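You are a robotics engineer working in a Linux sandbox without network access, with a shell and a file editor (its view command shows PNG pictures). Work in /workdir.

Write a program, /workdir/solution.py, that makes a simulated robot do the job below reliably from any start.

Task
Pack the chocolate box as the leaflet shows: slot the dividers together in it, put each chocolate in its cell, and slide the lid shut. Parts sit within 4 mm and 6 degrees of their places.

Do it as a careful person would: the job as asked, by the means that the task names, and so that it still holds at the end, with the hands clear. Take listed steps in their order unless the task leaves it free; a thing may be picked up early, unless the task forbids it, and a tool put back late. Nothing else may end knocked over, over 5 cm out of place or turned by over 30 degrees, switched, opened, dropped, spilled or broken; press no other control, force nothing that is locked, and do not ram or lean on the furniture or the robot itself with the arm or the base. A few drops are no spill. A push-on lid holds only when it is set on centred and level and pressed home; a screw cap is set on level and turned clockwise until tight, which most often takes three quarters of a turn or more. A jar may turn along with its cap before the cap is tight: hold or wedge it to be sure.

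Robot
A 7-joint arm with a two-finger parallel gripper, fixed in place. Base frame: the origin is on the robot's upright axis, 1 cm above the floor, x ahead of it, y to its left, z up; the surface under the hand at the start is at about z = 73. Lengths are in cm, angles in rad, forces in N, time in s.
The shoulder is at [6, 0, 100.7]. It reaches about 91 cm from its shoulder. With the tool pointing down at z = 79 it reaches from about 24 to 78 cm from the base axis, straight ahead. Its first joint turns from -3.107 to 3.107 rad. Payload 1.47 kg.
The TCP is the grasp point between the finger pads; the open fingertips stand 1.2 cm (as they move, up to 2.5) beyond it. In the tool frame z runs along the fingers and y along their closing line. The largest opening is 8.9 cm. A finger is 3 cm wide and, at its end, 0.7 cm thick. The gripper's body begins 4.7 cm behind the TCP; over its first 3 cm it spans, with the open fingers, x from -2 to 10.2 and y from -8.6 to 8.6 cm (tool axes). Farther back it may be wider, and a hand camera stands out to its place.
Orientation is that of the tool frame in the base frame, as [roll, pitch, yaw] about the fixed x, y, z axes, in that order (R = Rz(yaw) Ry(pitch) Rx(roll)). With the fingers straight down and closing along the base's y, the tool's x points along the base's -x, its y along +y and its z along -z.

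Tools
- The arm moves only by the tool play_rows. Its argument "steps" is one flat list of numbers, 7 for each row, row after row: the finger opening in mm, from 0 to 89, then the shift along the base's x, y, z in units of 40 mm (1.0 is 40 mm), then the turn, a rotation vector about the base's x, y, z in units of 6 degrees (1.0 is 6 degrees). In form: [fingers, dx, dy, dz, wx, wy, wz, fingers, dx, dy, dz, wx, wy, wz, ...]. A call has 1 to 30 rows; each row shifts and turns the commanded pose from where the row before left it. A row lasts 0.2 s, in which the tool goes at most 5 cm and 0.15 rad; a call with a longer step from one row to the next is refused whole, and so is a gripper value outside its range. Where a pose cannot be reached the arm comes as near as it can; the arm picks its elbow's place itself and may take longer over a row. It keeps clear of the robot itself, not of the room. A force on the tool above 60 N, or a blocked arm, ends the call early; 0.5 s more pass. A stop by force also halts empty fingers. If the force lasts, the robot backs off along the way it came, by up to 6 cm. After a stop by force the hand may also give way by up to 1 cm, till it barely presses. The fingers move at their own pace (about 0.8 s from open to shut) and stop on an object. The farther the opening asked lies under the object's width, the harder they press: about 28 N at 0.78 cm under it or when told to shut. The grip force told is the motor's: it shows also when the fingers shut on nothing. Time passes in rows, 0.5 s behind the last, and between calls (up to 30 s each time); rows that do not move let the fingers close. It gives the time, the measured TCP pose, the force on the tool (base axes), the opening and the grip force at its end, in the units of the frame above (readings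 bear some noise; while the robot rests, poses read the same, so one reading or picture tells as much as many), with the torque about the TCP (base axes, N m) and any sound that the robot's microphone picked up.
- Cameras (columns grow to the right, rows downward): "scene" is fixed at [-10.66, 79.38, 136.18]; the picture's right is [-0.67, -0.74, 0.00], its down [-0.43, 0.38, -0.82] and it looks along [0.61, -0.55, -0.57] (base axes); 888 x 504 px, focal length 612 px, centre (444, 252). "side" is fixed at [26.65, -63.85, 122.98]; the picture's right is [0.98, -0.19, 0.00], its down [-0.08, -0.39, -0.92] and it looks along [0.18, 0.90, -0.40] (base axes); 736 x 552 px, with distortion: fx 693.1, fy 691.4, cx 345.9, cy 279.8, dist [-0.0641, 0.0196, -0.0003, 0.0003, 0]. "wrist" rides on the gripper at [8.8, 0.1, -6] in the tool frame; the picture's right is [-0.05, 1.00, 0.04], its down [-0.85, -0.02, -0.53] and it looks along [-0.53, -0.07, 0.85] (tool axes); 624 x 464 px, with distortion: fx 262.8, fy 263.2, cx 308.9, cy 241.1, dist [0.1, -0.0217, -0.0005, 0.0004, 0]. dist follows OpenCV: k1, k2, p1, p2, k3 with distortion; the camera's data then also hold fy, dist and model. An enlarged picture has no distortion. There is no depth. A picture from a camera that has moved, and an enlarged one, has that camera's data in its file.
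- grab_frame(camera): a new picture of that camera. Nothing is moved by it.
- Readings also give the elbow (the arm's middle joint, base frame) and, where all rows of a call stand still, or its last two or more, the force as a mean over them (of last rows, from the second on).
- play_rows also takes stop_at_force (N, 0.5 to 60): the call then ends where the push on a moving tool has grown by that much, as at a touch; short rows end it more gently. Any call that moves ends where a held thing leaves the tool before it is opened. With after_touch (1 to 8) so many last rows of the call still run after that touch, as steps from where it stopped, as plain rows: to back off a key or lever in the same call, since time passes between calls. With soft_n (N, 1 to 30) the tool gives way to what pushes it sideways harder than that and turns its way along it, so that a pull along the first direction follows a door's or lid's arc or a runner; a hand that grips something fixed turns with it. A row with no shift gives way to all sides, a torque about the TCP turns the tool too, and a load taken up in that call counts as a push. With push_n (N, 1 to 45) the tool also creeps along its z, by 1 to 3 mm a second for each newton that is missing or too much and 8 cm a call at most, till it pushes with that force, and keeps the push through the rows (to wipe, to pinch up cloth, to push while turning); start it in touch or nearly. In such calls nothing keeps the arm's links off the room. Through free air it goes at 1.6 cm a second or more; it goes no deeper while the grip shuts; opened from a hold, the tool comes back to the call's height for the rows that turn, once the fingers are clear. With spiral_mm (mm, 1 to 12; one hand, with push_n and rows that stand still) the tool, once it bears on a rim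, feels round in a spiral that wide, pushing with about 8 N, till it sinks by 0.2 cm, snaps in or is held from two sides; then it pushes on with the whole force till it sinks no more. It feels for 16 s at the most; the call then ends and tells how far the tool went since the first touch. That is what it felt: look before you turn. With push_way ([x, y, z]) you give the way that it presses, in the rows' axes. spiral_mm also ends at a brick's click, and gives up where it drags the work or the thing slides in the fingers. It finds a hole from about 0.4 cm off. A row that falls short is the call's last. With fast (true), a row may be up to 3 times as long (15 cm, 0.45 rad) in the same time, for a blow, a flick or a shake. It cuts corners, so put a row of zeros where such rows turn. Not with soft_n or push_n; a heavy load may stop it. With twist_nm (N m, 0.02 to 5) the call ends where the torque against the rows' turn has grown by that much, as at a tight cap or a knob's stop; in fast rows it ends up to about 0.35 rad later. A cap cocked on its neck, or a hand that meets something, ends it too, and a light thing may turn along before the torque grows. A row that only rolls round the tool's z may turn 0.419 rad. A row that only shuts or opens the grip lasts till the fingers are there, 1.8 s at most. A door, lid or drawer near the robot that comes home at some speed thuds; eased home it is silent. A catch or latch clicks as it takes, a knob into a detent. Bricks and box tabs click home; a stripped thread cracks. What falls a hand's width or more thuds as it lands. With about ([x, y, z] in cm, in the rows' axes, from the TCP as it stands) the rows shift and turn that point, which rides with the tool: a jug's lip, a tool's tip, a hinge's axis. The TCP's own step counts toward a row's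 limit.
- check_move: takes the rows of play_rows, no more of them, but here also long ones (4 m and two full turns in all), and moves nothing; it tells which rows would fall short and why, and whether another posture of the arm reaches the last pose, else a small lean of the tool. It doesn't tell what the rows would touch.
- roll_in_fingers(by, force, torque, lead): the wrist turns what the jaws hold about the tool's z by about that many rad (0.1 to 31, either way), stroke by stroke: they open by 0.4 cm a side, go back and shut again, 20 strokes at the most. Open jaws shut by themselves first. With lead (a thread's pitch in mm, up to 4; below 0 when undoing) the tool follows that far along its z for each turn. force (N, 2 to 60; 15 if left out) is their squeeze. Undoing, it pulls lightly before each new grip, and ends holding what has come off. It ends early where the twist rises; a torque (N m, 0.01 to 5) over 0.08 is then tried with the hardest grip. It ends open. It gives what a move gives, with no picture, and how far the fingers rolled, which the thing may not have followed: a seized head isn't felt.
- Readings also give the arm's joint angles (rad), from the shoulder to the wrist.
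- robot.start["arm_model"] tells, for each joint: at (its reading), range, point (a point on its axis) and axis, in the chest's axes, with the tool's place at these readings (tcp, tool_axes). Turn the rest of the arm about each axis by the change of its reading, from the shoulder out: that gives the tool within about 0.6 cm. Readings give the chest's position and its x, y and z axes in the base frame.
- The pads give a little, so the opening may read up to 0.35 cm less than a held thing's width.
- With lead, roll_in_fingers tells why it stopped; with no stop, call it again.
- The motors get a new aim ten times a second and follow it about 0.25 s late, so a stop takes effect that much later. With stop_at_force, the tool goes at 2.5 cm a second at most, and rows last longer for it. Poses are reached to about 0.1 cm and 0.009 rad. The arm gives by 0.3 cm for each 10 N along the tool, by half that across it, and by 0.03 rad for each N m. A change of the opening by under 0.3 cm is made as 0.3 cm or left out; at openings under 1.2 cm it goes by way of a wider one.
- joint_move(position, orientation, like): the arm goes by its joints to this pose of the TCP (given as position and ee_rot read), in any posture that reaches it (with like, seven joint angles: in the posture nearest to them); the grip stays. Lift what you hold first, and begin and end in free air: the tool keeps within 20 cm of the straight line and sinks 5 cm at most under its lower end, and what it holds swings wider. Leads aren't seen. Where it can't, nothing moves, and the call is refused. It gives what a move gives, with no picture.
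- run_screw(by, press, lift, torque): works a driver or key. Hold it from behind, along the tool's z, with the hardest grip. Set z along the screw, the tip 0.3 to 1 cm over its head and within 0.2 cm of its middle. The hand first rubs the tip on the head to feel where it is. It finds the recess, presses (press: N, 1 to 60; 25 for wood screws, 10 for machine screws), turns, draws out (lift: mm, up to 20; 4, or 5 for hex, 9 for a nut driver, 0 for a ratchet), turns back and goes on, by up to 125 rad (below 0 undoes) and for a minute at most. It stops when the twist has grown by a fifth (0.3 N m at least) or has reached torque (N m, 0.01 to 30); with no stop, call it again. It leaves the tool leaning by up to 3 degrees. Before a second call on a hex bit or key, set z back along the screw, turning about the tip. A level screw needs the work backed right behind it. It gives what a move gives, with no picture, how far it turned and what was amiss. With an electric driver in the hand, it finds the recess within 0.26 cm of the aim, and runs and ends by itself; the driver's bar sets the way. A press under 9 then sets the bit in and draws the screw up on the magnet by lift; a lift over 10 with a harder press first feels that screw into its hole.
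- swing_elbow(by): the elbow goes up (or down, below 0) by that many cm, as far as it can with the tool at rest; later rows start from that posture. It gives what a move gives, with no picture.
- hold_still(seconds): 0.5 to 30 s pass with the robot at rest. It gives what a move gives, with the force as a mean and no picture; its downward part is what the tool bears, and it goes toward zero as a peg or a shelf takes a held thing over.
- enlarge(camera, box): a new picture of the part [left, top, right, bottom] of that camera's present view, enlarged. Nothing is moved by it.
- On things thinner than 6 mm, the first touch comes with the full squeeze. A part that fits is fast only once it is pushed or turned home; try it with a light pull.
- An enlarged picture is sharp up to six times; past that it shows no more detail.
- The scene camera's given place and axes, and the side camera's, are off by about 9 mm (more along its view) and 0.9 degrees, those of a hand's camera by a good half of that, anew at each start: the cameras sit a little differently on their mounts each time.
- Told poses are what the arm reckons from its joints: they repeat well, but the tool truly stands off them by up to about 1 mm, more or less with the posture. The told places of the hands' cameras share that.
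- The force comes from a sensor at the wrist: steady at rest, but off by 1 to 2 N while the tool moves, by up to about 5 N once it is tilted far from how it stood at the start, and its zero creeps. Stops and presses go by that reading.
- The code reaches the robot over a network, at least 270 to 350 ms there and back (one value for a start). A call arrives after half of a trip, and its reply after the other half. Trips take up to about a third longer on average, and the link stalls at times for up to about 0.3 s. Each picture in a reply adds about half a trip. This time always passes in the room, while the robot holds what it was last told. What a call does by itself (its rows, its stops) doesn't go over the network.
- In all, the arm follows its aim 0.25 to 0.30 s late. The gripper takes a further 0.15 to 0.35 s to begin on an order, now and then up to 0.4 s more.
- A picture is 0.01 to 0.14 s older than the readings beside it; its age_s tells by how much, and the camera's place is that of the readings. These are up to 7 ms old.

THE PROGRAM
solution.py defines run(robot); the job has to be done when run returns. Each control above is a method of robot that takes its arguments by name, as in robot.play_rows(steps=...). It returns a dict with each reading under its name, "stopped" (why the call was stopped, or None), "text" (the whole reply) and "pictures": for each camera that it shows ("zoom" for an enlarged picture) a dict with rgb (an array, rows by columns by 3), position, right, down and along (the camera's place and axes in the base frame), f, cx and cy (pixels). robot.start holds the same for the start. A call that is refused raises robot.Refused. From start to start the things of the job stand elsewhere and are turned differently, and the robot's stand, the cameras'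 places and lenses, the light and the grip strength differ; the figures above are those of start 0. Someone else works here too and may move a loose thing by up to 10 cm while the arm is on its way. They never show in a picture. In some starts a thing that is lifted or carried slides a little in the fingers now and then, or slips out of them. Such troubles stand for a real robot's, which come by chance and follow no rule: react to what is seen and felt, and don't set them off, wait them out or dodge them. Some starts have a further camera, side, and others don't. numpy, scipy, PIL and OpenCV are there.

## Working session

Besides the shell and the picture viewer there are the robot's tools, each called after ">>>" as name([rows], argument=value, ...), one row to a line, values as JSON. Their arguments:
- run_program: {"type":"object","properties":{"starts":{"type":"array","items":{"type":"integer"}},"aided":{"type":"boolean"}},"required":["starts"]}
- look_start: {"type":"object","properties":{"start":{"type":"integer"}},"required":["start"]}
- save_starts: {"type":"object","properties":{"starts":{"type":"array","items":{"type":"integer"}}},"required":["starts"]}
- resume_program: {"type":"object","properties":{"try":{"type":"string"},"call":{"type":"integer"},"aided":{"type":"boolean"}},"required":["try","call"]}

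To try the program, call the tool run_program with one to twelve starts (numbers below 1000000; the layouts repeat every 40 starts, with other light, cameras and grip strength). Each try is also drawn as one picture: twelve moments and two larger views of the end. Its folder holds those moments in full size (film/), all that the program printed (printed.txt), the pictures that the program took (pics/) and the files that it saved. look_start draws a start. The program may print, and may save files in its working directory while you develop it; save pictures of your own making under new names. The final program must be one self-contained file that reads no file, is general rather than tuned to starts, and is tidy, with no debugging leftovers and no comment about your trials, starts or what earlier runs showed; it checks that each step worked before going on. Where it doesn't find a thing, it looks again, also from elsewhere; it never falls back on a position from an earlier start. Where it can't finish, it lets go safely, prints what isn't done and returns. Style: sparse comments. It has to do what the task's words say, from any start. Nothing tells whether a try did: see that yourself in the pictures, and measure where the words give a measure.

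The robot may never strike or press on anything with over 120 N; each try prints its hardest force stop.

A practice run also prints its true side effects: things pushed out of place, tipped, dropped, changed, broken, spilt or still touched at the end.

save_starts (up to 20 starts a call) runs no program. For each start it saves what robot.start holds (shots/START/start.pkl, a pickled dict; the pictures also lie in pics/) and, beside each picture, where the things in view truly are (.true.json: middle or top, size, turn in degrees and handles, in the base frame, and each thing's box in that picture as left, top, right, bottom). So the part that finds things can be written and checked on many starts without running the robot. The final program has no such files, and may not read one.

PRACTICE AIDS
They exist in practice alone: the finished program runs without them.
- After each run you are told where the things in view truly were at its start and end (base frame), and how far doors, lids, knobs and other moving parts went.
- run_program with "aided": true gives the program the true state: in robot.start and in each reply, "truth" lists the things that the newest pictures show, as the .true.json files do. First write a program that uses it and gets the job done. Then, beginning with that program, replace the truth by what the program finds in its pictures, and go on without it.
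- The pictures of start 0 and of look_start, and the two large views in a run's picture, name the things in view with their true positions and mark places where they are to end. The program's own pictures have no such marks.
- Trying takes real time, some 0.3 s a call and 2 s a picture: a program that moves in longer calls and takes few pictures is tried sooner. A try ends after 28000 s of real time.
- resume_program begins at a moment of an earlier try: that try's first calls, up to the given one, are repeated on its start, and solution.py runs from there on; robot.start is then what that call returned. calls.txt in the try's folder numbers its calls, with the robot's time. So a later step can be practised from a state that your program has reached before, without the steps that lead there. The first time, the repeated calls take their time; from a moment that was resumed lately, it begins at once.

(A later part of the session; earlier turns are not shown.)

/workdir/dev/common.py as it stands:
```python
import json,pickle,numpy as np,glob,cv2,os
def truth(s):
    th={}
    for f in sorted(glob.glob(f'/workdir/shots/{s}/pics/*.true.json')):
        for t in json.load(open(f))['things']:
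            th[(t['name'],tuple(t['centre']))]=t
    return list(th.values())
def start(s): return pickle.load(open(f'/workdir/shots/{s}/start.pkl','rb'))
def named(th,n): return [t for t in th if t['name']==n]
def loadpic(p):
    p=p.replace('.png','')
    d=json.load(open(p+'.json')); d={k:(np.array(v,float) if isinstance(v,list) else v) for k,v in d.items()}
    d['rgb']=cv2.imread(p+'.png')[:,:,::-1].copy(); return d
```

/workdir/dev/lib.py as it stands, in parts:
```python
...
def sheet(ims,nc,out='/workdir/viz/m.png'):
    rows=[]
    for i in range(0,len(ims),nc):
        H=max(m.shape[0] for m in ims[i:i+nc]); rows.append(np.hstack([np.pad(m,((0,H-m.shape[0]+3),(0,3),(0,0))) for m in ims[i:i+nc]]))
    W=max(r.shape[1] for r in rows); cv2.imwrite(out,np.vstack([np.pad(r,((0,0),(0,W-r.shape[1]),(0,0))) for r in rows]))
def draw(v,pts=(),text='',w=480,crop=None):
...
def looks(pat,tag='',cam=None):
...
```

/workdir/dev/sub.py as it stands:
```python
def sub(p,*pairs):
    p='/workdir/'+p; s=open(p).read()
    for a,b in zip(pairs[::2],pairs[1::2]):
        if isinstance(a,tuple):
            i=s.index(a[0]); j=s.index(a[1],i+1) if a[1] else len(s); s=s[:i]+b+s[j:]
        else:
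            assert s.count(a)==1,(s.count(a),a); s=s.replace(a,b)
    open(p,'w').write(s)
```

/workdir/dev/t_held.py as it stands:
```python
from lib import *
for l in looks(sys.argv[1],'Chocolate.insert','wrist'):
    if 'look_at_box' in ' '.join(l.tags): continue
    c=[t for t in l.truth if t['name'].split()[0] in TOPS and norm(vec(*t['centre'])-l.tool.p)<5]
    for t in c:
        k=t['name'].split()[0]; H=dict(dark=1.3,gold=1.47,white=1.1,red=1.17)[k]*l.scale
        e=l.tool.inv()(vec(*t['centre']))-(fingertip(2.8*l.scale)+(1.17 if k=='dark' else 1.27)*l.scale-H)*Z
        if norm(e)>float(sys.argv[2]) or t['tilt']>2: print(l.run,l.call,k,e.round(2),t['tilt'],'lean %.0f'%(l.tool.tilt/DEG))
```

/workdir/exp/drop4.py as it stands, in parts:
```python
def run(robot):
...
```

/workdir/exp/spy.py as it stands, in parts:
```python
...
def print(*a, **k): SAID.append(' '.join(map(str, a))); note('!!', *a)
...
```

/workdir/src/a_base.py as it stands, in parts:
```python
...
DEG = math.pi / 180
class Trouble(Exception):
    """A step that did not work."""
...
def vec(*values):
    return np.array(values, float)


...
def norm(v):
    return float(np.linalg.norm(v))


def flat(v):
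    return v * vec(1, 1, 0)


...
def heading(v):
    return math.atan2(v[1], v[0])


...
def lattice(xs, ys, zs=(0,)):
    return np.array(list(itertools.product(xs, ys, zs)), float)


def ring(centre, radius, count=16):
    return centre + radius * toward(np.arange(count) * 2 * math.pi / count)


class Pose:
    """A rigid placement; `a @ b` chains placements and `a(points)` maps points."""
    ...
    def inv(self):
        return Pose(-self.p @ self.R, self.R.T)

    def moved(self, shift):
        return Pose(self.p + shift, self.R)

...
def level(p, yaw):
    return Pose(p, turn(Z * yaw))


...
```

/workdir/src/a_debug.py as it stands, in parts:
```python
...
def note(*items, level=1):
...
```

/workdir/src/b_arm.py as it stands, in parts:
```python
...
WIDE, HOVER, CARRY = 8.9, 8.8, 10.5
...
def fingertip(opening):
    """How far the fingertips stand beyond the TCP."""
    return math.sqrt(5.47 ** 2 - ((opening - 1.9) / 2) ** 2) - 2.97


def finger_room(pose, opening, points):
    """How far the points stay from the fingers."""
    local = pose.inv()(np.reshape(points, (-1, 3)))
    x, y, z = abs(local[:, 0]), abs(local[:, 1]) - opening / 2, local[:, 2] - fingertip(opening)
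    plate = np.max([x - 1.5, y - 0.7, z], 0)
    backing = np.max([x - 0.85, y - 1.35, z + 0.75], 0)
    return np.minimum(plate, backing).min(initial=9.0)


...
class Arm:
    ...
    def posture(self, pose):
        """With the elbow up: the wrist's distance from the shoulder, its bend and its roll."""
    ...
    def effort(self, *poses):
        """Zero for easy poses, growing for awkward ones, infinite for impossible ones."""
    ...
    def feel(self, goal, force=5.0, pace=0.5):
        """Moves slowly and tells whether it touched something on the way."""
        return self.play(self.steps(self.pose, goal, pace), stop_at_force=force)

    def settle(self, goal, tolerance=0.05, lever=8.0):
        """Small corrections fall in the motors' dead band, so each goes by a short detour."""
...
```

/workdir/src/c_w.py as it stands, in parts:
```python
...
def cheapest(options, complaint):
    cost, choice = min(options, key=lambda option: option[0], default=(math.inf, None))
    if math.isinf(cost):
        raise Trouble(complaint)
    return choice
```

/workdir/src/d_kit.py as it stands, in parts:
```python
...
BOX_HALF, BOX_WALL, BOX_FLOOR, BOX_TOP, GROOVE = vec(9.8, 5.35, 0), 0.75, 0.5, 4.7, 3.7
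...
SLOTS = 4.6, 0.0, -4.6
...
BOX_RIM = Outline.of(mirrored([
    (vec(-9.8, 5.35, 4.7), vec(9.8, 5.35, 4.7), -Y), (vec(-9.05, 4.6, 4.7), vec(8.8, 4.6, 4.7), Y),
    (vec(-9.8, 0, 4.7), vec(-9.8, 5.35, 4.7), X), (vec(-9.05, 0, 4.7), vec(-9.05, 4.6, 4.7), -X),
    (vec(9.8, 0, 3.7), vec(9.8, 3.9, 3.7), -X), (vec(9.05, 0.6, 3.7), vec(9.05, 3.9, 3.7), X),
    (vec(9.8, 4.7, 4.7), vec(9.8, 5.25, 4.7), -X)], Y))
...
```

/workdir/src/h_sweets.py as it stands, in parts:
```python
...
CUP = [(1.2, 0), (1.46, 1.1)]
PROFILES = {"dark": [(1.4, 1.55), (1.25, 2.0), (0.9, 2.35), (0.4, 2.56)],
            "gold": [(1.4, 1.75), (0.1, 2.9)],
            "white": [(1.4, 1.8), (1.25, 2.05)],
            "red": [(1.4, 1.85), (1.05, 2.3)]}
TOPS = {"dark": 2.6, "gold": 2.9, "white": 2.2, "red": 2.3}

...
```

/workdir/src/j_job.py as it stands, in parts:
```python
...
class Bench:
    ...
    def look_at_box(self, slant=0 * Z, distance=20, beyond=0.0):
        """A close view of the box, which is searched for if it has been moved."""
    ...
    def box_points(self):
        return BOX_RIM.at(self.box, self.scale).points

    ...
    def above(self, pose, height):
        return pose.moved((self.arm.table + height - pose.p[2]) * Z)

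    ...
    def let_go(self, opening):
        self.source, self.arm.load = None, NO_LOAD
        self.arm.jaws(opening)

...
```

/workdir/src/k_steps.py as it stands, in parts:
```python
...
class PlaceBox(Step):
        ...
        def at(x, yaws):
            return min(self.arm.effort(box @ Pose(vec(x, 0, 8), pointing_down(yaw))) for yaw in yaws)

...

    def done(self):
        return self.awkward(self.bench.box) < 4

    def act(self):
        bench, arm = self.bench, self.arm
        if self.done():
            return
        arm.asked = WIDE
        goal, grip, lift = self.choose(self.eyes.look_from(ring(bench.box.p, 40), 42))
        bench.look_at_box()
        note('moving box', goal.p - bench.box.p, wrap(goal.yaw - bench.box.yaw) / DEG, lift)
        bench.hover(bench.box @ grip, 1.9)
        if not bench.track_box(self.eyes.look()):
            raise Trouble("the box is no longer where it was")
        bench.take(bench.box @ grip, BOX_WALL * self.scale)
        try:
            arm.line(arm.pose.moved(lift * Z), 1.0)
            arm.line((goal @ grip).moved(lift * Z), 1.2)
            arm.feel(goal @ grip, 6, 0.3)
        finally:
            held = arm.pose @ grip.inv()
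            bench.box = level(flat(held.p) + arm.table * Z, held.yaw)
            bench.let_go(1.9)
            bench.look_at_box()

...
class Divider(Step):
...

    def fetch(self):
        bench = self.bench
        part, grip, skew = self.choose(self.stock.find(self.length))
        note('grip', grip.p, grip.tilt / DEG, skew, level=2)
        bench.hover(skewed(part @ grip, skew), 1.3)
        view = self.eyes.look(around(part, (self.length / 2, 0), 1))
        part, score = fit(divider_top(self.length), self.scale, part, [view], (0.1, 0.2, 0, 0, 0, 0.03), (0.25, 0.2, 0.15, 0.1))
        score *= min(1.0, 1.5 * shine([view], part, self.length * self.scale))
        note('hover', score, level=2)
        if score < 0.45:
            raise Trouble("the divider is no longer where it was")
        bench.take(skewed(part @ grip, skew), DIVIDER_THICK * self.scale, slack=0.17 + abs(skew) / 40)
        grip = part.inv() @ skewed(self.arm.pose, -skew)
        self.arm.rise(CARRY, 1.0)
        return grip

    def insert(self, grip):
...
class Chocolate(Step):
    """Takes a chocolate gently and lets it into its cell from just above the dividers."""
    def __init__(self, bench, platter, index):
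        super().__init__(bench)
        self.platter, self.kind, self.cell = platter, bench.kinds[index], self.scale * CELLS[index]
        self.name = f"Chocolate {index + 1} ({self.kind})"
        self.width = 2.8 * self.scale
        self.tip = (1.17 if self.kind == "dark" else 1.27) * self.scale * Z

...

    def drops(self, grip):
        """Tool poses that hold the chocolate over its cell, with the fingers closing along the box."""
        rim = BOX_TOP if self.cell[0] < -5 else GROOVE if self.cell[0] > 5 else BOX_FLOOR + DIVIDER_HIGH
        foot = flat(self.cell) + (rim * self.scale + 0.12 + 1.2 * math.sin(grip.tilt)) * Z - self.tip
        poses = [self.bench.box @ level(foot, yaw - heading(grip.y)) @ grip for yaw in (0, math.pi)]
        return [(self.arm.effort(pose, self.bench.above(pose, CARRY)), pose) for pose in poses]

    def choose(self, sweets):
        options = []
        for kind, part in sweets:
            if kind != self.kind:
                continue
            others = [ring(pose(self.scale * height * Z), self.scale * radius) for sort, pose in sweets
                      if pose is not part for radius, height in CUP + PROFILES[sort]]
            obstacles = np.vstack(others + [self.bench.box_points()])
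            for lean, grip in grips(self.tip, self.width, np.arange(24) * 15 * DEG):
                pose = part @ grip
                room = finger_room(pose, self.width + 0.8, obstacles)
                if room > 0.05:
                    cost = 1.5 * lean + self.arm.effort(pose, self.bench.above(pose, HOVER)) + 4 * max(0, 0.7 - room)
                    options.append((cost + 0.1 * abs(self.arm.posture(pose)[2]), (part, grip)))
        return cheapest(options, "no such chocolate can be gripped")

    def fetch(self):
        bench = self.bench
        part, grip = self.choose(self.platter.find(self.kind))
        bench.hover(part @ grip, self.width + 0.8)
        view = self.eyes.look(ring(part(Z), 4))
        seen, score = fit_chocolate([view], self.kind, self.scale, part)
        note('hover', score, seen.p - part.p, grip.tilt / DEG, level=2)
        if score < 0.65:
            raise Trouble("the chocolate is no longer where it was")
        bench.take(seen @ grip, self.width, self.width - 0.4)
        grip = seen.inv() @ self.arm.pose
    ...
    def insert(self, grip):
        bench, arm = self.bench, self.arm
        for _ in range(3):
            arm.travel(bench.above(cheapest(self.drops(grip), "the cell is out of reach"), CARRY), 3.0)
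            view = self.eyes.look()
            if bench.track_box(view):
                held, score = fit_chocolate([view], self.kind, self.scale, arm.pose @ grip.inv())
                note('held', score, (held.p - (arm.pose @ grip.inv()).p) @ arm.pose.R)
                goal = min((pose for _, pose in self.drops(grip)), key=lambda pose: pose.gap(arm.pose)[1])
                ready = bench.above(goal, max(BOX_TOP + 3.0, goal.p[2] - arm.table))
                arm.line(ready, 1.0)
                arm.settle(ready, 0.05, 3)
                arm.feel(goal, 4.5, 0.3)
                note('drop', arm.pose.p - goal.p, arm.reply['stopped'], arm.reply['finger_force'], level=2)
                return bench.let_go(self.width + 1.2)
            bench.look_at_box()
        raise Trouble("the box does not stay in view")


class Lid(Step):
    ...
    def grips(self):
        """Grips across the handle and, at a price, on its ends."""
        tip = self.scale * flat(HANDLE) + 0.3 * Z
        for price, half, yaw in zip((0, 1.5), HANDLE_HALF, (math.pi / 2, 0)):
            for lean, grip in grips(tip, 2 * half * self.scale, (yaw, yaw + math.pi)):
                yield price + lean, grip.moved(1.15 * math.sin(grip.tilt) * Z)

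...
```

```bash
cd /workdir
cat > /tmp/e.py <<'E'
import sys; sys.path.insert(0,'dev')
from sub import sub
sub('src/b_arm.py',
("    local = pose.inv()(np.reshape","    plate = "),
'''    x, y, z = np.moveaxis(pose.inv()(points), -1, 0)
    x, y, z = abs(x), abs(y) - opening / 2, z - fingertip(opening)
''',".min(initial=9.0)",".min(-1)")
sub('src/h_sweets.py','TOPS = {"dark": 2.6, "gold": 2.9, "white": 2.2, "red": 2.3}','GRIP_HEIGHTS = {"dark": 1.3, "gold": 1.38, "white": 1.5, "red": 1.48}')
sub('src/k_steps.py',
("        self.tip = (1.17","\n    def done"),
'''        self.loose = self.width + 0.35
        along = np.arange(-9.5, 9.5, 0.12)
        walls = [lattice(along, (-4.6, 4.6, -5.1, 5.1), (3.3, 4, BOX_TOP)), lattice((-9.05, -9.5), along, (3.3, 4, BOX_TOP)),
                 lattice((9.05, 9.5), along, (GROOVE,)), lattice(along, (-0.15, 0.15), (3.3,)),
                 lattice(np.add.outer(SLOTS, (-0.15, 0.15)).ravel(), along, (3.3,)), lattice(along[::4], along[::4], (2.9,))]
        walls = self.scale * np.vstack(walls) - self.cell
        self.walls = walls[np.linalg.norm(flat(walls), axis=1) < 3.8]
''',
("    def drops(self, grip):","    def fetch(self):\n        bench = self.bench\n        part, grip = self.choose(self.platter"),
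'''    def drops(self, grip):
        """Tool poses that hold the chocolate as low in its cell as the fingers can go, with their costs."""
        falls, options = np.arange(0.4, 4.6, 0.04), []
        for yaw in np.arange(8) * 45 * DEG:
            turned = level(0 * Z, yaw - heading(grip.y)) @ grip
            room = finger_room(turned, self.loose, self.walls - falls[:, None, None] * Z)
            fall = falls[room < 0.07].max() + 0.04
            pose = self.bench.box @ turned.moved(self.cell + fall * Z)
            options.append((4 * fall + self.arm.effort(pose, self.bench.above(pose, CARRY)), pose))
        return options

    def choose(self, sweets):
        """The chocolate and the grip; one near the fingers' edge lets them go down beside the box's walls."""
        holds, options = [], []
        upright = grips(GRIP_HEIGHTS[self.kind] * self.scale * Z, self.width, [0])
        for (lean, grip), offset in itertools.product(upright, (0, 1, -1)):
            grip = grip.moved(1.05 * offset * grip.x)
            holds.append((1.5 * lean + 0.5 * abs(offset) + min(cost for cost, _ in self.drops(grip)), grip))
        for kind, part in sweets:
            if kind != self.kind:
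                continue
            others = [ring(pose(self.scale * height * Z), self.scale * radius) for sort, pose in sweets
                      if pose is not part for radius, height in CUP + PROFILES[sort]]
            obstacles = np.vstack(others + [self.bench.box_points(), ring(part.p, 3.2, 40)])
            for (cost, grip), yaw in itertools.product(holds, np.arange(24) * 15 * DEG):
                pose = part @ level(0 * Z, yaw) @ grip
                room = finger_room(pose, self.width + 0.8, obstacles)
                if room > 0.05:
                    cost += self.arm.effort(pose, self.bench.above(pose, HOVER)) + 4 * max(0, 0.7 - room)
                    options.append((cost + 0.1 * abs(self.arm.posture(pose)[2]), (part, part.inv() @ pose)))
        return cheapest(options, "no such chocolate can be gripped")

''',
("                held, score = fit_chocolate","                goal = min("),"",
("                ready = bench.above(goal, max(","            bench.look_at_box()\n        raise Trouble(\"the box does not stay"),
'''                for ready in (bench.above(goal, BOX_TOP + 3.4), goal.moved(0.4 * Z)):
                    if ready.p[2] > goal.p[2] and not arm.feel(ready, 4.5):
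                        arm.settle(ready, 0.06, 3)
                arm.feel(goal, 4.5, 0.3)
                note('drop', arm.pose.p - goal.p, arm.reply['stopped'], arm.reply['finger_force'], arm.reply['force'][2], (goal @ grip.inv()).p[2] - bench.box(self.cell)[2], (grip.inv().p)[0])
                return bench.let_go(self.loose)
''')
E
python /tmp/e.py; cd dev; sed -i 's/in TOPS/in PROFILES/' t_held.py; cat > /tmp/a.py <<'E'
from lib import *
class B: pass
for s in (.92,.96,1):
    b=B(); b.arm=B(); b.arm.effort=lambda *a:0; b.eyes=None; b.scale=s; b.kinds=['red']*8; b.box=Pose(); b.above=lambda p,h:p
    for i in (0,1,3):
        c=Chocolate(b,None,i); t=time.time(); row=[]
        for lean,g in list(grips(1.48*s*Z,c.width,[0]))[7::2]:
            row.append([round(min(x for x,_ in c.drops(g.moved(1.05*o*g.x)))/4,2) for o in (0,1,-1)])
        print(s,i,row,round(time.time()-t,2))
E
PYTHONPATH=$PYTHONPATH:. python /tmp/a.py; for s in 10 15; do awk '/Chocolate 8.*True/{f=1} f' ../runs/025_start$s/notes.txt | grep -v aligned | cut -c1-90 | head -24; done
```

```text
0.92 0 [[1.64, 1.28, 1.28], [1.92, 1.6, 1.76], [2.2, 1.84, 2.2], [2.2, 1.88, 2.6]] 0.38
0.92 1 [[1.28, 1.28, 1.28], [1.56, 1.36, 1.72], [1.8, 1.44, 2.16], [2.08, 1.52, 2.56]] 0.38
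0.92 3 [[2.56, 1.28, 1.28], [2.48, 2.0, 1.76], [2.36, 2.32, 2.16], [2.24, 2.24, 2.56]] 0.46
0.96 0 [[1.72, 1.36, 1.36], [2.0, 1.24, 1.8], [2.24, 1.88, 2.24], [2.24, 1.92, 2.64]] 0.32
0.96 1 [[1.36, 1.36, 1.36], [1.6, 1.24, 1.8], [1.84, 1.52, 2.24], [2.08, 1.56, 2.6]] 0.32
0.96 3 [[2.68, 1.36, 1.36], [2.56, 1.96, 1.8], [2.44, 2.36, 2.24], [2.32, 2.32, 2.64]] 0.4
1 0 [[1.8, 1.4, 1.4], [2.04, 1.28, 1.84], [2.32, 1.88, 2.28], [2.32, 2.0, 2.68]] 0.31
1 1 [[1.4, 1.4, 1.4], [1.64, 1.28, 1.84], [1.92, 1.52, 2.28], [2.16, 1.6, 2.68]] 0.32
1 3 [[2.8, 1.4, 1.4], [2.64, 1.52, 1.84], [2.52, 2.16, 2.28], [2.36, 2.36, 2.68]] 0.4
#311 Chocolate 8 (white) 1.00 True [-0.06 0.009 -0.000]
#315 lid 0.99
#315 lid grip 1.18 10.00 0 0.27
#317 hover 0.85
#319 took 1.40 1.18 23.50 [-0.10 0.03 0.15]
#323 lid in hand 1 11 0.95 [-0.016 0.40 -1.10] [0.04 -0.06 -0.005]
#325 lid in hand 2 2 0.53 [-0.05 -0.24 -0.48] [-0.003 -0.016 -0.002]
#329 lid in hand 1 2 0.95 [0.06 -0.02 -0.001] [0.004 0.001 -0.000]
#331 lid in hand 2 2 0.49 [-0.11 -0.25 -0.31] [0.004 -0.002 -0.004]
#334 shoved 0.61 [-1.51 0.04 -0.000]
#334 !! lid blocked 0.16 -0.013
#337 shoved 0.63 [0.006 -0.001 0.000]
#338 lid in hand 1 2 0.95 [-0.02 -0.04 0.011] [-0.003 -0.000 0.002]
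#340 lid in hand 2 2 0.44 [-0.03 -0.22 -0.49] [-0.003 -0.018 -0.004]
#344 lid in hand 1 2 0.90 [0.007 0.06 0.02] [0.005 0.002 -0.002]
#346 lid in hand 2 2 0.51 [-0.11 -0.27 -0.31] [0.004 -0.004 -0.002]
#349 shoved 0.61 [-1.59 0.04 0.000]
#349 !! lid blocked 0.30 -0.09
#352 shoved 0.64 [-0.000 0.001 0.000]
#353 lid in hand 1 2 0.93 [-0.012 -0.03 -0.005] [-0.001 -0.001 0.001]
#355 lid in hand 2 2 0.46 [-0.12 -0.27 -0.29] [0.007 -0.002 -0.003]
#361 lid in hand 1 2 0.93 [0.016 0.09 0.013] [0.001 0.001 -0.003]
#363 lid in hand 2 2 0.51 [-0.14 -0.31 -0.33] [0.004 -0.003 -0.001]
#366 shoved 0.60 [-1.62 0.02 -0.000]
#341 Chocolate 8 (white) 1.00 True [0.07 0.07 0.000]
#345 lid 0.94
#345 lid grip 1.16 5.00 0 0.80
#347 hover 0.97
#350 took 1.36 1.16 27.60 [-0.04 0.05 0.05]
#354 lid in hand 1 2 1.00 [-0.04 -0.04 -0.09] [-0.020 -0.002 -0.001]
#356 lid in hand 2 2 1.00 [0.003 -0.019 -0.06] [-0.004 -0.000 0.000]
#359 lid in hand 1 2 1.00 [-0.014 0.019 -0.04] [0.003 -0.002 -0.000]
#361 lid in hand 2 2 1.00 [0.004 -0.03 -0.016] [-0.003 0.001 0.000]
#364 shoved 0.90 [-0.30 -0.08 0.000]
#367 shoved 0.89 [-2.05 -0.37 0.000]
#367 !! lid blocked 0.16 2.45
#370 shoved 0.28 [3.83 0.50 0.000]
#371 lid in hand 1 2 1.00 [0.010 0.04 -0.07] [0.001 -0.006 -0.000]
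#373 lid in hand 2 2 0.56 [-0.07 0.018 -0.000] [0.002 -0.001 -0.000]
#377 lid in hand 1 2 1.00 [-0.04 -0.011 -0.04] [-0.004 -0.004 0.000]
#379 lid in hand 2 2 0.25 [-0.004 0.19 -0.09] [-0.000 0.001 0.002]
#386 lid in hand 1 2 1.00 [0.03 0.010 -0.13] [0.006 -0.007 -0.001]
#388 lid in hand 2 2 0.25 [0.008 0.15 -0.04] [0.001 0.002 0.001]
#392 lid in hand 1 2 1.00 [-0.02 -0.009 -0.04] [-0.001 -0.003 -0.001]
#394 lid in hand 2 2 0.22 [0.000 0.22 -0.11] [0.001 -0.003 -0.003]
#397 shoved 0.82 [-1.78 -0.38 0.000]
#397 !! lid blocked 0.30 -0.28
#400 shoved 0.89 [1.94 0.38 0.000]
```

```bash
cd /workdir/dev; for s in 10 20; do grep aligned ../runs/025_start$s/notes.txt | head -12 | cut -d' ' -f1,3- | tr '\n' ' '; echo; done; cat > /tmp/a.py <<'E'
from lib import *
ims=[]
for r,cs in (('025_start10',(329,330,331)),('025_start20',(336,337,340)),('025_start15',(363,364,367))):
  for l in looks(r):
    if l.call in cs:
        ims.append(draw(l.view,[BOX_RIM.at(l.box,l.scale).points],'%s %d %s'%(r,l.call,l.cam),w=520))
        for t in l.truth:
            if 'sliding' in t['name']: print(r,l.call,l.box.inv()(vec(*t['centre']))/l.scale,t['yaw']-l.box.yaw/DEG,t['tilt'],(np.array(t['foot_top_z'])-l.box.p[2])/l.scale)
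sheet(ims,3)
E
PYTHONPATH=$PYTHONPATH:. python /tmp/a.py
```

```text
#34 scene 0.95 [0.57 0.74 0.13] #35 side 0.89 [0.26 -0.19 0.42] #68 scene 0.99 [-0.003 -0.04 -0.05] #69 side 0.96 [-0.08 0.25 0.18] #101 scene 1.00 [0.011 0.05 0.03] #102 side 0.93 [0.13 -0.07 -0.21] #134 scene 0.99 [0.03 -0.15 -0.02] #135 side 0.89 [0.13 -0.70 -0.11] #324 scene 0.97 [-0.03 0.17 0.15] #325 side 0.50 [-9.65 0.77 0.72] #330 scene 0.95 [0.03 -0.05 -0.04] #331 side 0.50 [-9.75 0.76 0.64] 
#35 scene 0.99 [0.27 0.17 1.06] #36 side 0.91 [0.23 -0.25 -1.37] #69 scene 0.95 [-0.016 -0.05 -0.06] #70 side 0.93 [-0.26 0.24 0.017] #101 scene 0.94 [0.09 -0.06 0.006] #102 side 0.93 [0.14 0.04 -0.11] #133 scene 0.95 [0.13 -0.25 -0.03] #134 side 0.89 [0.12 0.07 0.07] #329 scene 0.96 [0.10 0.28 0.15] #330 side 0.17 [-0.20 -3.08 8.75] #336 scene 0.95 [-0.03 0.07 0.017] #337 side 0.19 [0.04 -0.78 1.59] 
025_start10 329 [19.601 -0.329  4.289] -0.30580232044356137 3 [3.046 5.594]
025_start10 330 [19.601 -0.329  4.289] -0.30580232044356137 3 [3.046 5.594]
025_start10 331 [19.601 -0.329  4.289] -0.30580232044356137 3 [3.046 5.594]
025_start20 336 [19.668  0.065  4.852] -0.4300276527994811 1 [3.736 5.986]
025_start20 337 [19.668  0.065  4.852] -0.4300276527994811 1 [3.736 5.986]
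025_start20 340 [17.658 -0.06   4.854] -0.4300276527994811 1 [3.634 5.986]
025_start15 363 [17.518  0.014  4.925] 0.5156814361203175 1 [3.788 6.062]
025_start15 364 [17.518  0.014  4.925] 0.5156814361203175 1 [3.788 6.062]
025_start15 367 [14.356 -0.     4.925] 0.1620724336361583 1 [3.788 5.959]
```

View /workdir/viz/m.png

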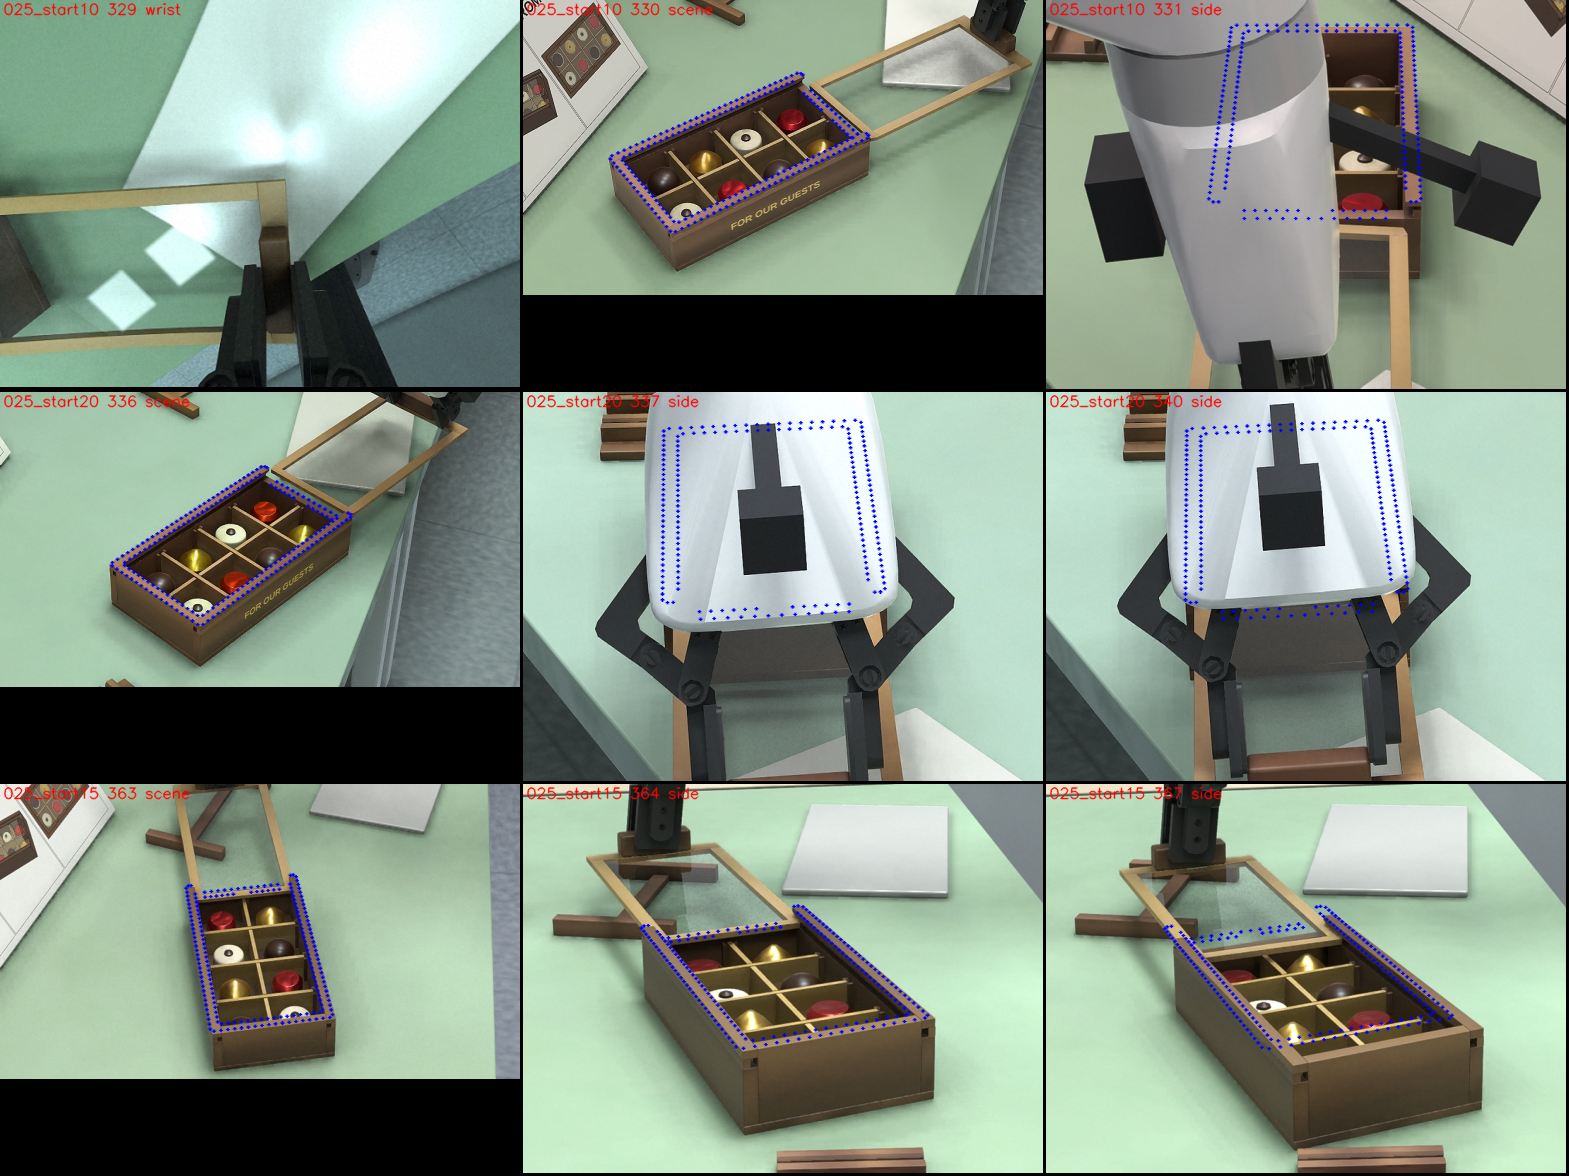

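```bash
cd /workdir/dev; cat > t_feed.py <<'E'
from lib import *
for d in sorted(sum([glob.glob('/workdir/runs/%s*'%p) for p in sys.argv[1].split(',')],[])):
    C=pickle.load(open(d+'/calls.pkl','rb')); K=pickle.load(open(d+'/looks.pkl','rb'))
    N={int(x.split()[0][1:]):x for x in open(d+'/notes.txt') if ' shoved ' in x}
    out=[]
    for i,x in list(N.items())[:int(sys.argv[2])]:
        k=[k for k in K if k['call']==i][0]; box=Pose(*k['box']); j=i-1
        while C[j]['name']!='play_rows': j-=1
        t=[t for t in C[i-1].get('truth',[]) if 'sliding' in t['name']]
        out.append('%s F%s T%s'%(x.split('[')[1].split()[0],(vec(*C[j]['force'])@box.R*10).round().astype(int),(vec(*C[j]['torque'])@box.R*100).round().astype(int)))
    print(d.split('/')[-1],' | '.join(out))
E
python t_feed.py 025,022 3; python t_feed.py 025_start15 30 | tr '|' '\n'; awk '/#435/{f=1} f' ../runs/025_start15/notes.txt | grep -v -E 'aligned' | cut -c1-90 | head -40
```

```text
022_start1 -0.005 F[-1 -4  0] T[ 8 -6 -1] | -0.011 F[-2 -4  1] T[10 -1 -5] | -0.005 F[-4 -3  1] T[ 3 -4 -1]
022_start2 -0.19 F[ 12  -5 -11] T[4 9 7] | -0.009 F[ 9 -5 -5] T[ 4 18  5] | -0.001 F[10 -7 -6] T[ 7 13  4]
022_start35 
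022_start4 -0.000 F[ 6  4 -7] T[-8  6 -1] | -0.011 F[ 5  7 -7] T[-9  4 -5] | -0.016 F[ 5  6 -8] T[-8  3 -4]
022_start5 0.006 F[-10   6 -13] T[ -8 -20   0] | -0.03 F[ -9   6 -12] T[-11 -13  -1] | -0.03 F[ -9   8 -11] T[-12 -13  -1]
022_start6 -0.008 F[ 1  0 -9] T[-3 -5  1] | -0.002 F[  3  -3 -17] T[ 2 -4  1] | -0.007 F[ 7 -5  6] T[3 6 4]
022_start7 -1.61 F[ 8 -1 -7] T[3 1 4] | 0.005 F[ 1 -3 -8] T[ 5 -1  1] | -0.08 F[ -2  -5 -13] T[ 10 -11   1]
022_start8 -0.006 F[ 1 -8 -5] T[13 -7  0] | -0.009 F[ 0 -7 -1] T[10  0  1] | -0.003 F[ 4 -5  0] T[8 4 1]
025_start10 -1.51 F[ 0  1 -7] T[ -2 -16  -5] | 0.006 F[-4 -1 -7] T[ -1 -13   0] | -1.59 F[-1  1 -7] T[ -2 -12   2]
025_start11 -0.05 F[-3  3 -1] T[-4 -9  1] | -0.04 F[-2  5  5] T[-6 -4  0] | -0.05 F[-1  4  3] T[-8 -7  0]
025_start12 
025_start13 -0.014 F[-10   3   2] T[ -5 -20  -1] | -0.03 F[-10   4   5] T[ -5 -12  -3] | -0.02 F[-9  0  1] T[ -4 -20  -2]
025_start14 -0.02 F[-1  6  0] T[-10  -4   0] | -0.02 F[ 0  6 -4] T[-9 -3  0] | -0.001 F[-2 10 -2] T[-14  -8   0]
025_start15 -0.30 F[  5   1 -28] T[ -2 -28  -3] | -2.05 F[ -1  -2 -30] T[ -5 -29   6] | 3.83 F[ -4  -2 -28] T[ -5 -31   5]
025_start16 -0.09 F[ -6   1 -10] T[ -2 -16   2] | -0.04 F[-3  2 -7] T[-4 -8  1] | -0.017 F[-3  3 -2] T[-2 -5  1]
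025_start17 -0.06 F[ 11  -5 -10] T[11  2  0] | -0.001 F[14 -6 -3] T[13 24  0] | 0.001 F[12 -8 -4] T[12 15  3]
025_start18 -0.19 F[ 0 -3 -3] T[ 4 -3  0] | -0.002 F[-1  0  1] T[ 0  0 -2] | -0.009 F[1 0 9] T[ 6  2 -2]
025_start19 0.14 F[  2  -6 -12] T[ 8 -4  2] | 0.13 F[  1  -7 -11] T[7 1 2] | -0.18 F[ 0 -8 -8] T[5 4 5]
025_start20 -0.62 F[6 3 3] T[-13   6  -3] | -3.95 F[3 3 7] T[-16  14  -3] | -3.25 F[8 2 9] T[-23  19  -1]
025_start9 -0.02 F[-1 -4 -8] T[ 6 -5 -1] | 0.011 F[ -1   1 -11] T[ 0 -6  0] | -0.018 F[ 0 -4 -8] T[ 4  1 -1]
025_start15 -0.30 F[  5   1 -28] T[ -2 -28  -3] 
 -2.05 F[ -1  -2 -30] T[ -5 -29   6] 
 3.83 F[ -4  -2 -28] T[ -5 -31   5] 
 -1.78 F[  4   2 -31] T[ -3 -30  -4] 
 1.94 F[ -3  -1 -29] T[ -6 -33   5] 
 -0.84 F[ 9  2 -1] T[-1 13 -4] 
 0.011 F[-1  2  1] T[ 6 17  4] 
 -1.72 F[  2   2 -25] T[ -3 -32  -2] 
 1.77 F[  1   0 -25] T[ -5 -33   0] 
 -0.31 F[  0   4 -24] T[ -7 -30  -1] 
 -2.08 F[  4   2 -16] T[ -7 -15   1] 
 0.57 F[ -1   0 -10] T[ 2 -9  1] 
 -1.46 F[  0   1 -18] T[  1 -21   4] 
 0.005 F[-1  2 -9] T[ 1 -9  1] 
 -0.26 F[ -1   3 -10] T[ 1 -9  1] 
 -0.22 F[ 7 -2 12] T[-19  28  14] 
 -2.80 F[10  4 14] T[-18  25   2]
#435 shoved 0.88 [1.77 0.42 0.000]
#435 !! The lid: the lid does not enter the grooves.
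#435 at [51.59 34.68 82.14] 726.00 None
#443 box 0.18 [0.61 -0.31 -0.02]
#445 box searched 0.99 [5.26 -4.38 0.014]
#447 box 1.00 [-0.09 -0.003 -0.06]
#447 lid at 0.10 13.09
#451 lid 0.96
#451 lid grip 1.16 5.00 0 0.27
#453 hover 0.99
#456 took 1.36 1.16 27.80 [-0.13 0.04 0.05]
#460 lid in hand 1 2 1.00 [-0.14 -0.13 -0.09] [-0.014 -0.004 0.006]
#462 lid in hand 2 2 1.00 [0.02 -0.018 -0.07] [0.001 0.001 -0.001]
#465 lid in hand 1 2 1.00 [0.006 -0.018 0.05] [-0.002 0.001 0.002]
#467 lid in hand 2 2 0.98 [-0.011 -0.02 -0.04] [0.001 0.002 -0.002]
#470 shoved 0.91 [-0.31 -0.04 0.000]
#473 shoved 0.89 [-2.08 -0.40 0.000]
#473 !! lid blocked 0.16 2.40
#476 shoved 0.97 [0.57 0.17 0.000]
#477 lid in hand 1 2 1.00 [-0.017 0.04 -0.07] [-0.005 -0.007 0.002]
#479 lid in hand 2 2 1.00 [-0.006 -0.05 -0.05] [0.005 0.000 -0.000]
#483 lid in hand 1 2 1.00 [0.011 -0.007 0.09] [-0.002 0.001 0.000]
#485 lid in hand 2 2 1.00 [0.02 -0.007 -0.07] [0.003 0.000 -0.001]
#488 shoved 0.96 [-1.46 -0.10 0.000]
#488 !! lid blocked 0.30 0.04
#491 shoved 0.97 [0.005 0.003 0.000]
#492 lid in hand 1 2 1.00 [-0.02 0.05 0.003] [-0.005 -0.004 0.001]
#494 lid in hand 2 2 1.00 [-0.04 -0.03 -0.015] [0.005 0.001 -0.001]
#501 lid in hand 1 2 1.00 [0.06 0.04 -0.03] [-0.001 -0.002 0.000]
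#503 lid in hand 2 2 1.00 [-0.04 -0.04 -0.07] [0.001 -0.000 -0.000]
#506 shoved 0.90 [-0.26 0.02 0.000]
#509 shoved 0.94 [-0.22 -0.007 0.000]
#512 shoved 0.92 [-2.80 0.09 0.000]
#516 box 1.00 [0.002 -0.016 0.010]
#516 lid at 0.77 13.28
#520 pushed [0.40 0.10 0.000] None
#524 box 0.69 [-1.17 0.80 -0.09]
#526 box searched 0.97 [-2.41 1.41 0.05]
#528 box 0.95 [-0.04 -0.02 -0.08]
#528 lid at 0.62 2.15
```

```bash
cd /workdir/dev; cat > /tmp/a.py <<'E'
from lib import *
ims=[]
for l in looks('025','Lid.done'):
    N=[x for x in open('/workdir/runs/%s/notes.txt'%l.run) if x.startswith('#%d lid at'%l.call)]
    if not N: continue
    t=[t for t in l.truth if 'sliding' in t['name']]; b=[t for t in l.truth if t['name']=='chocolate box'][0]
    box=level(vec(*b['centre']),b['yaw']*DEG)
    s='%s %d %s true %s'%(l.run[4:],l.call,N[0].split('at')[1].strip(),t and (box.inv()(vec(*t[0]['centre']))-vec(.32,0,2.3)).round(1))
    print(s,end=' ; ')
    if l.run[9:] in ('20','15') or float(N[0].split()[3])<.75: ims.append(draw(l.view,[],s,w=390))
sheet(ims[:16],4)
E
PYTHONPATH=$PYTHONPATH:. python /tmp/a.py
```

```text
start10 393 0.15 4.47 true [18.6 25.  -2.4] ; start10 435 1.00 10.53 true [10.6  0.1 -0. ] ; start10 443 1.00 0.09 true [ 0.1 -0.   0.1] ; start11 379 1.00 10.32 true [10.4  0.1 -0. ] ; start11 387 0.62 -0.05 true [ 0.1 -0.1 -0. ] ; start13 355 1.00 10.37 true [10.5 -0.1 -0. ] ; start13 363 1.00 0.02 true [ 0.1  0.  -0. ] ; start14 365 1.00 9.24 true [ 9.3 -0.  -0.1] ; start14 373 1.00 0.05 true [ 0.1  0.  -0.1] ; start15 447 0.10 13.09 true [20.3  0.9 -2.4] ; start15 516 0.77 13.28 true [13.4  0.1 -0.1] ; start15 528 0.62 2.15 true [2.2 0.  0. ] ; start15 535 0.62 -0.06 true [-0.  0.  0.] ; start16 357 0.97 10.09 true [10.2  0.1 -0. ] ; start16 365 0.92 0.011 true [-0.  0.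 -0.] ; start17 361 1.00 9.47 true [ 9.5 -0.  -0.2] ; start17 369 0.81 -0.001 true [ 0.  -0.  -0.2] ; start18 387 0.91 9.66 true [ 9.7  0.  -0.1] ; start18 395 0.96 0.012 true [-0.  -0.  -0.1] ; start19 384 1.00 9.70 true [ 9.8  0.1 -0.1] ; start19 392 0.62 -0.04 true [-0.   0.1 -0.1] ; start20 316 0.06 4.45 true [21.  22.4 -2.4] ; start20 354 0.45 8.84 true [17.6 -0.2 -0.8] ; start20 362 0.40 8.84 true [17.6 -0.2 -0.8] ; start20 426 0.47 8.82 true [15.8 -0.5 -0.2] ; start20 433 0.44 8.82 true [15.8 -0.5 -0.2] ; start20 495 0.56 8.82 true [14.8 -0.3 -0.1] ; start20 502 0.54 8.82 true [14.8 -0.3 -0.1] ; start20 509 0.50 8.82 true [14.8 -0.3 -0.1] ; start9 368 1.00 10.61 true [10.6 -0.  -0. ] ; start9 376 0.62 -0.03 true [ 0. -0. -0.] ; 
```

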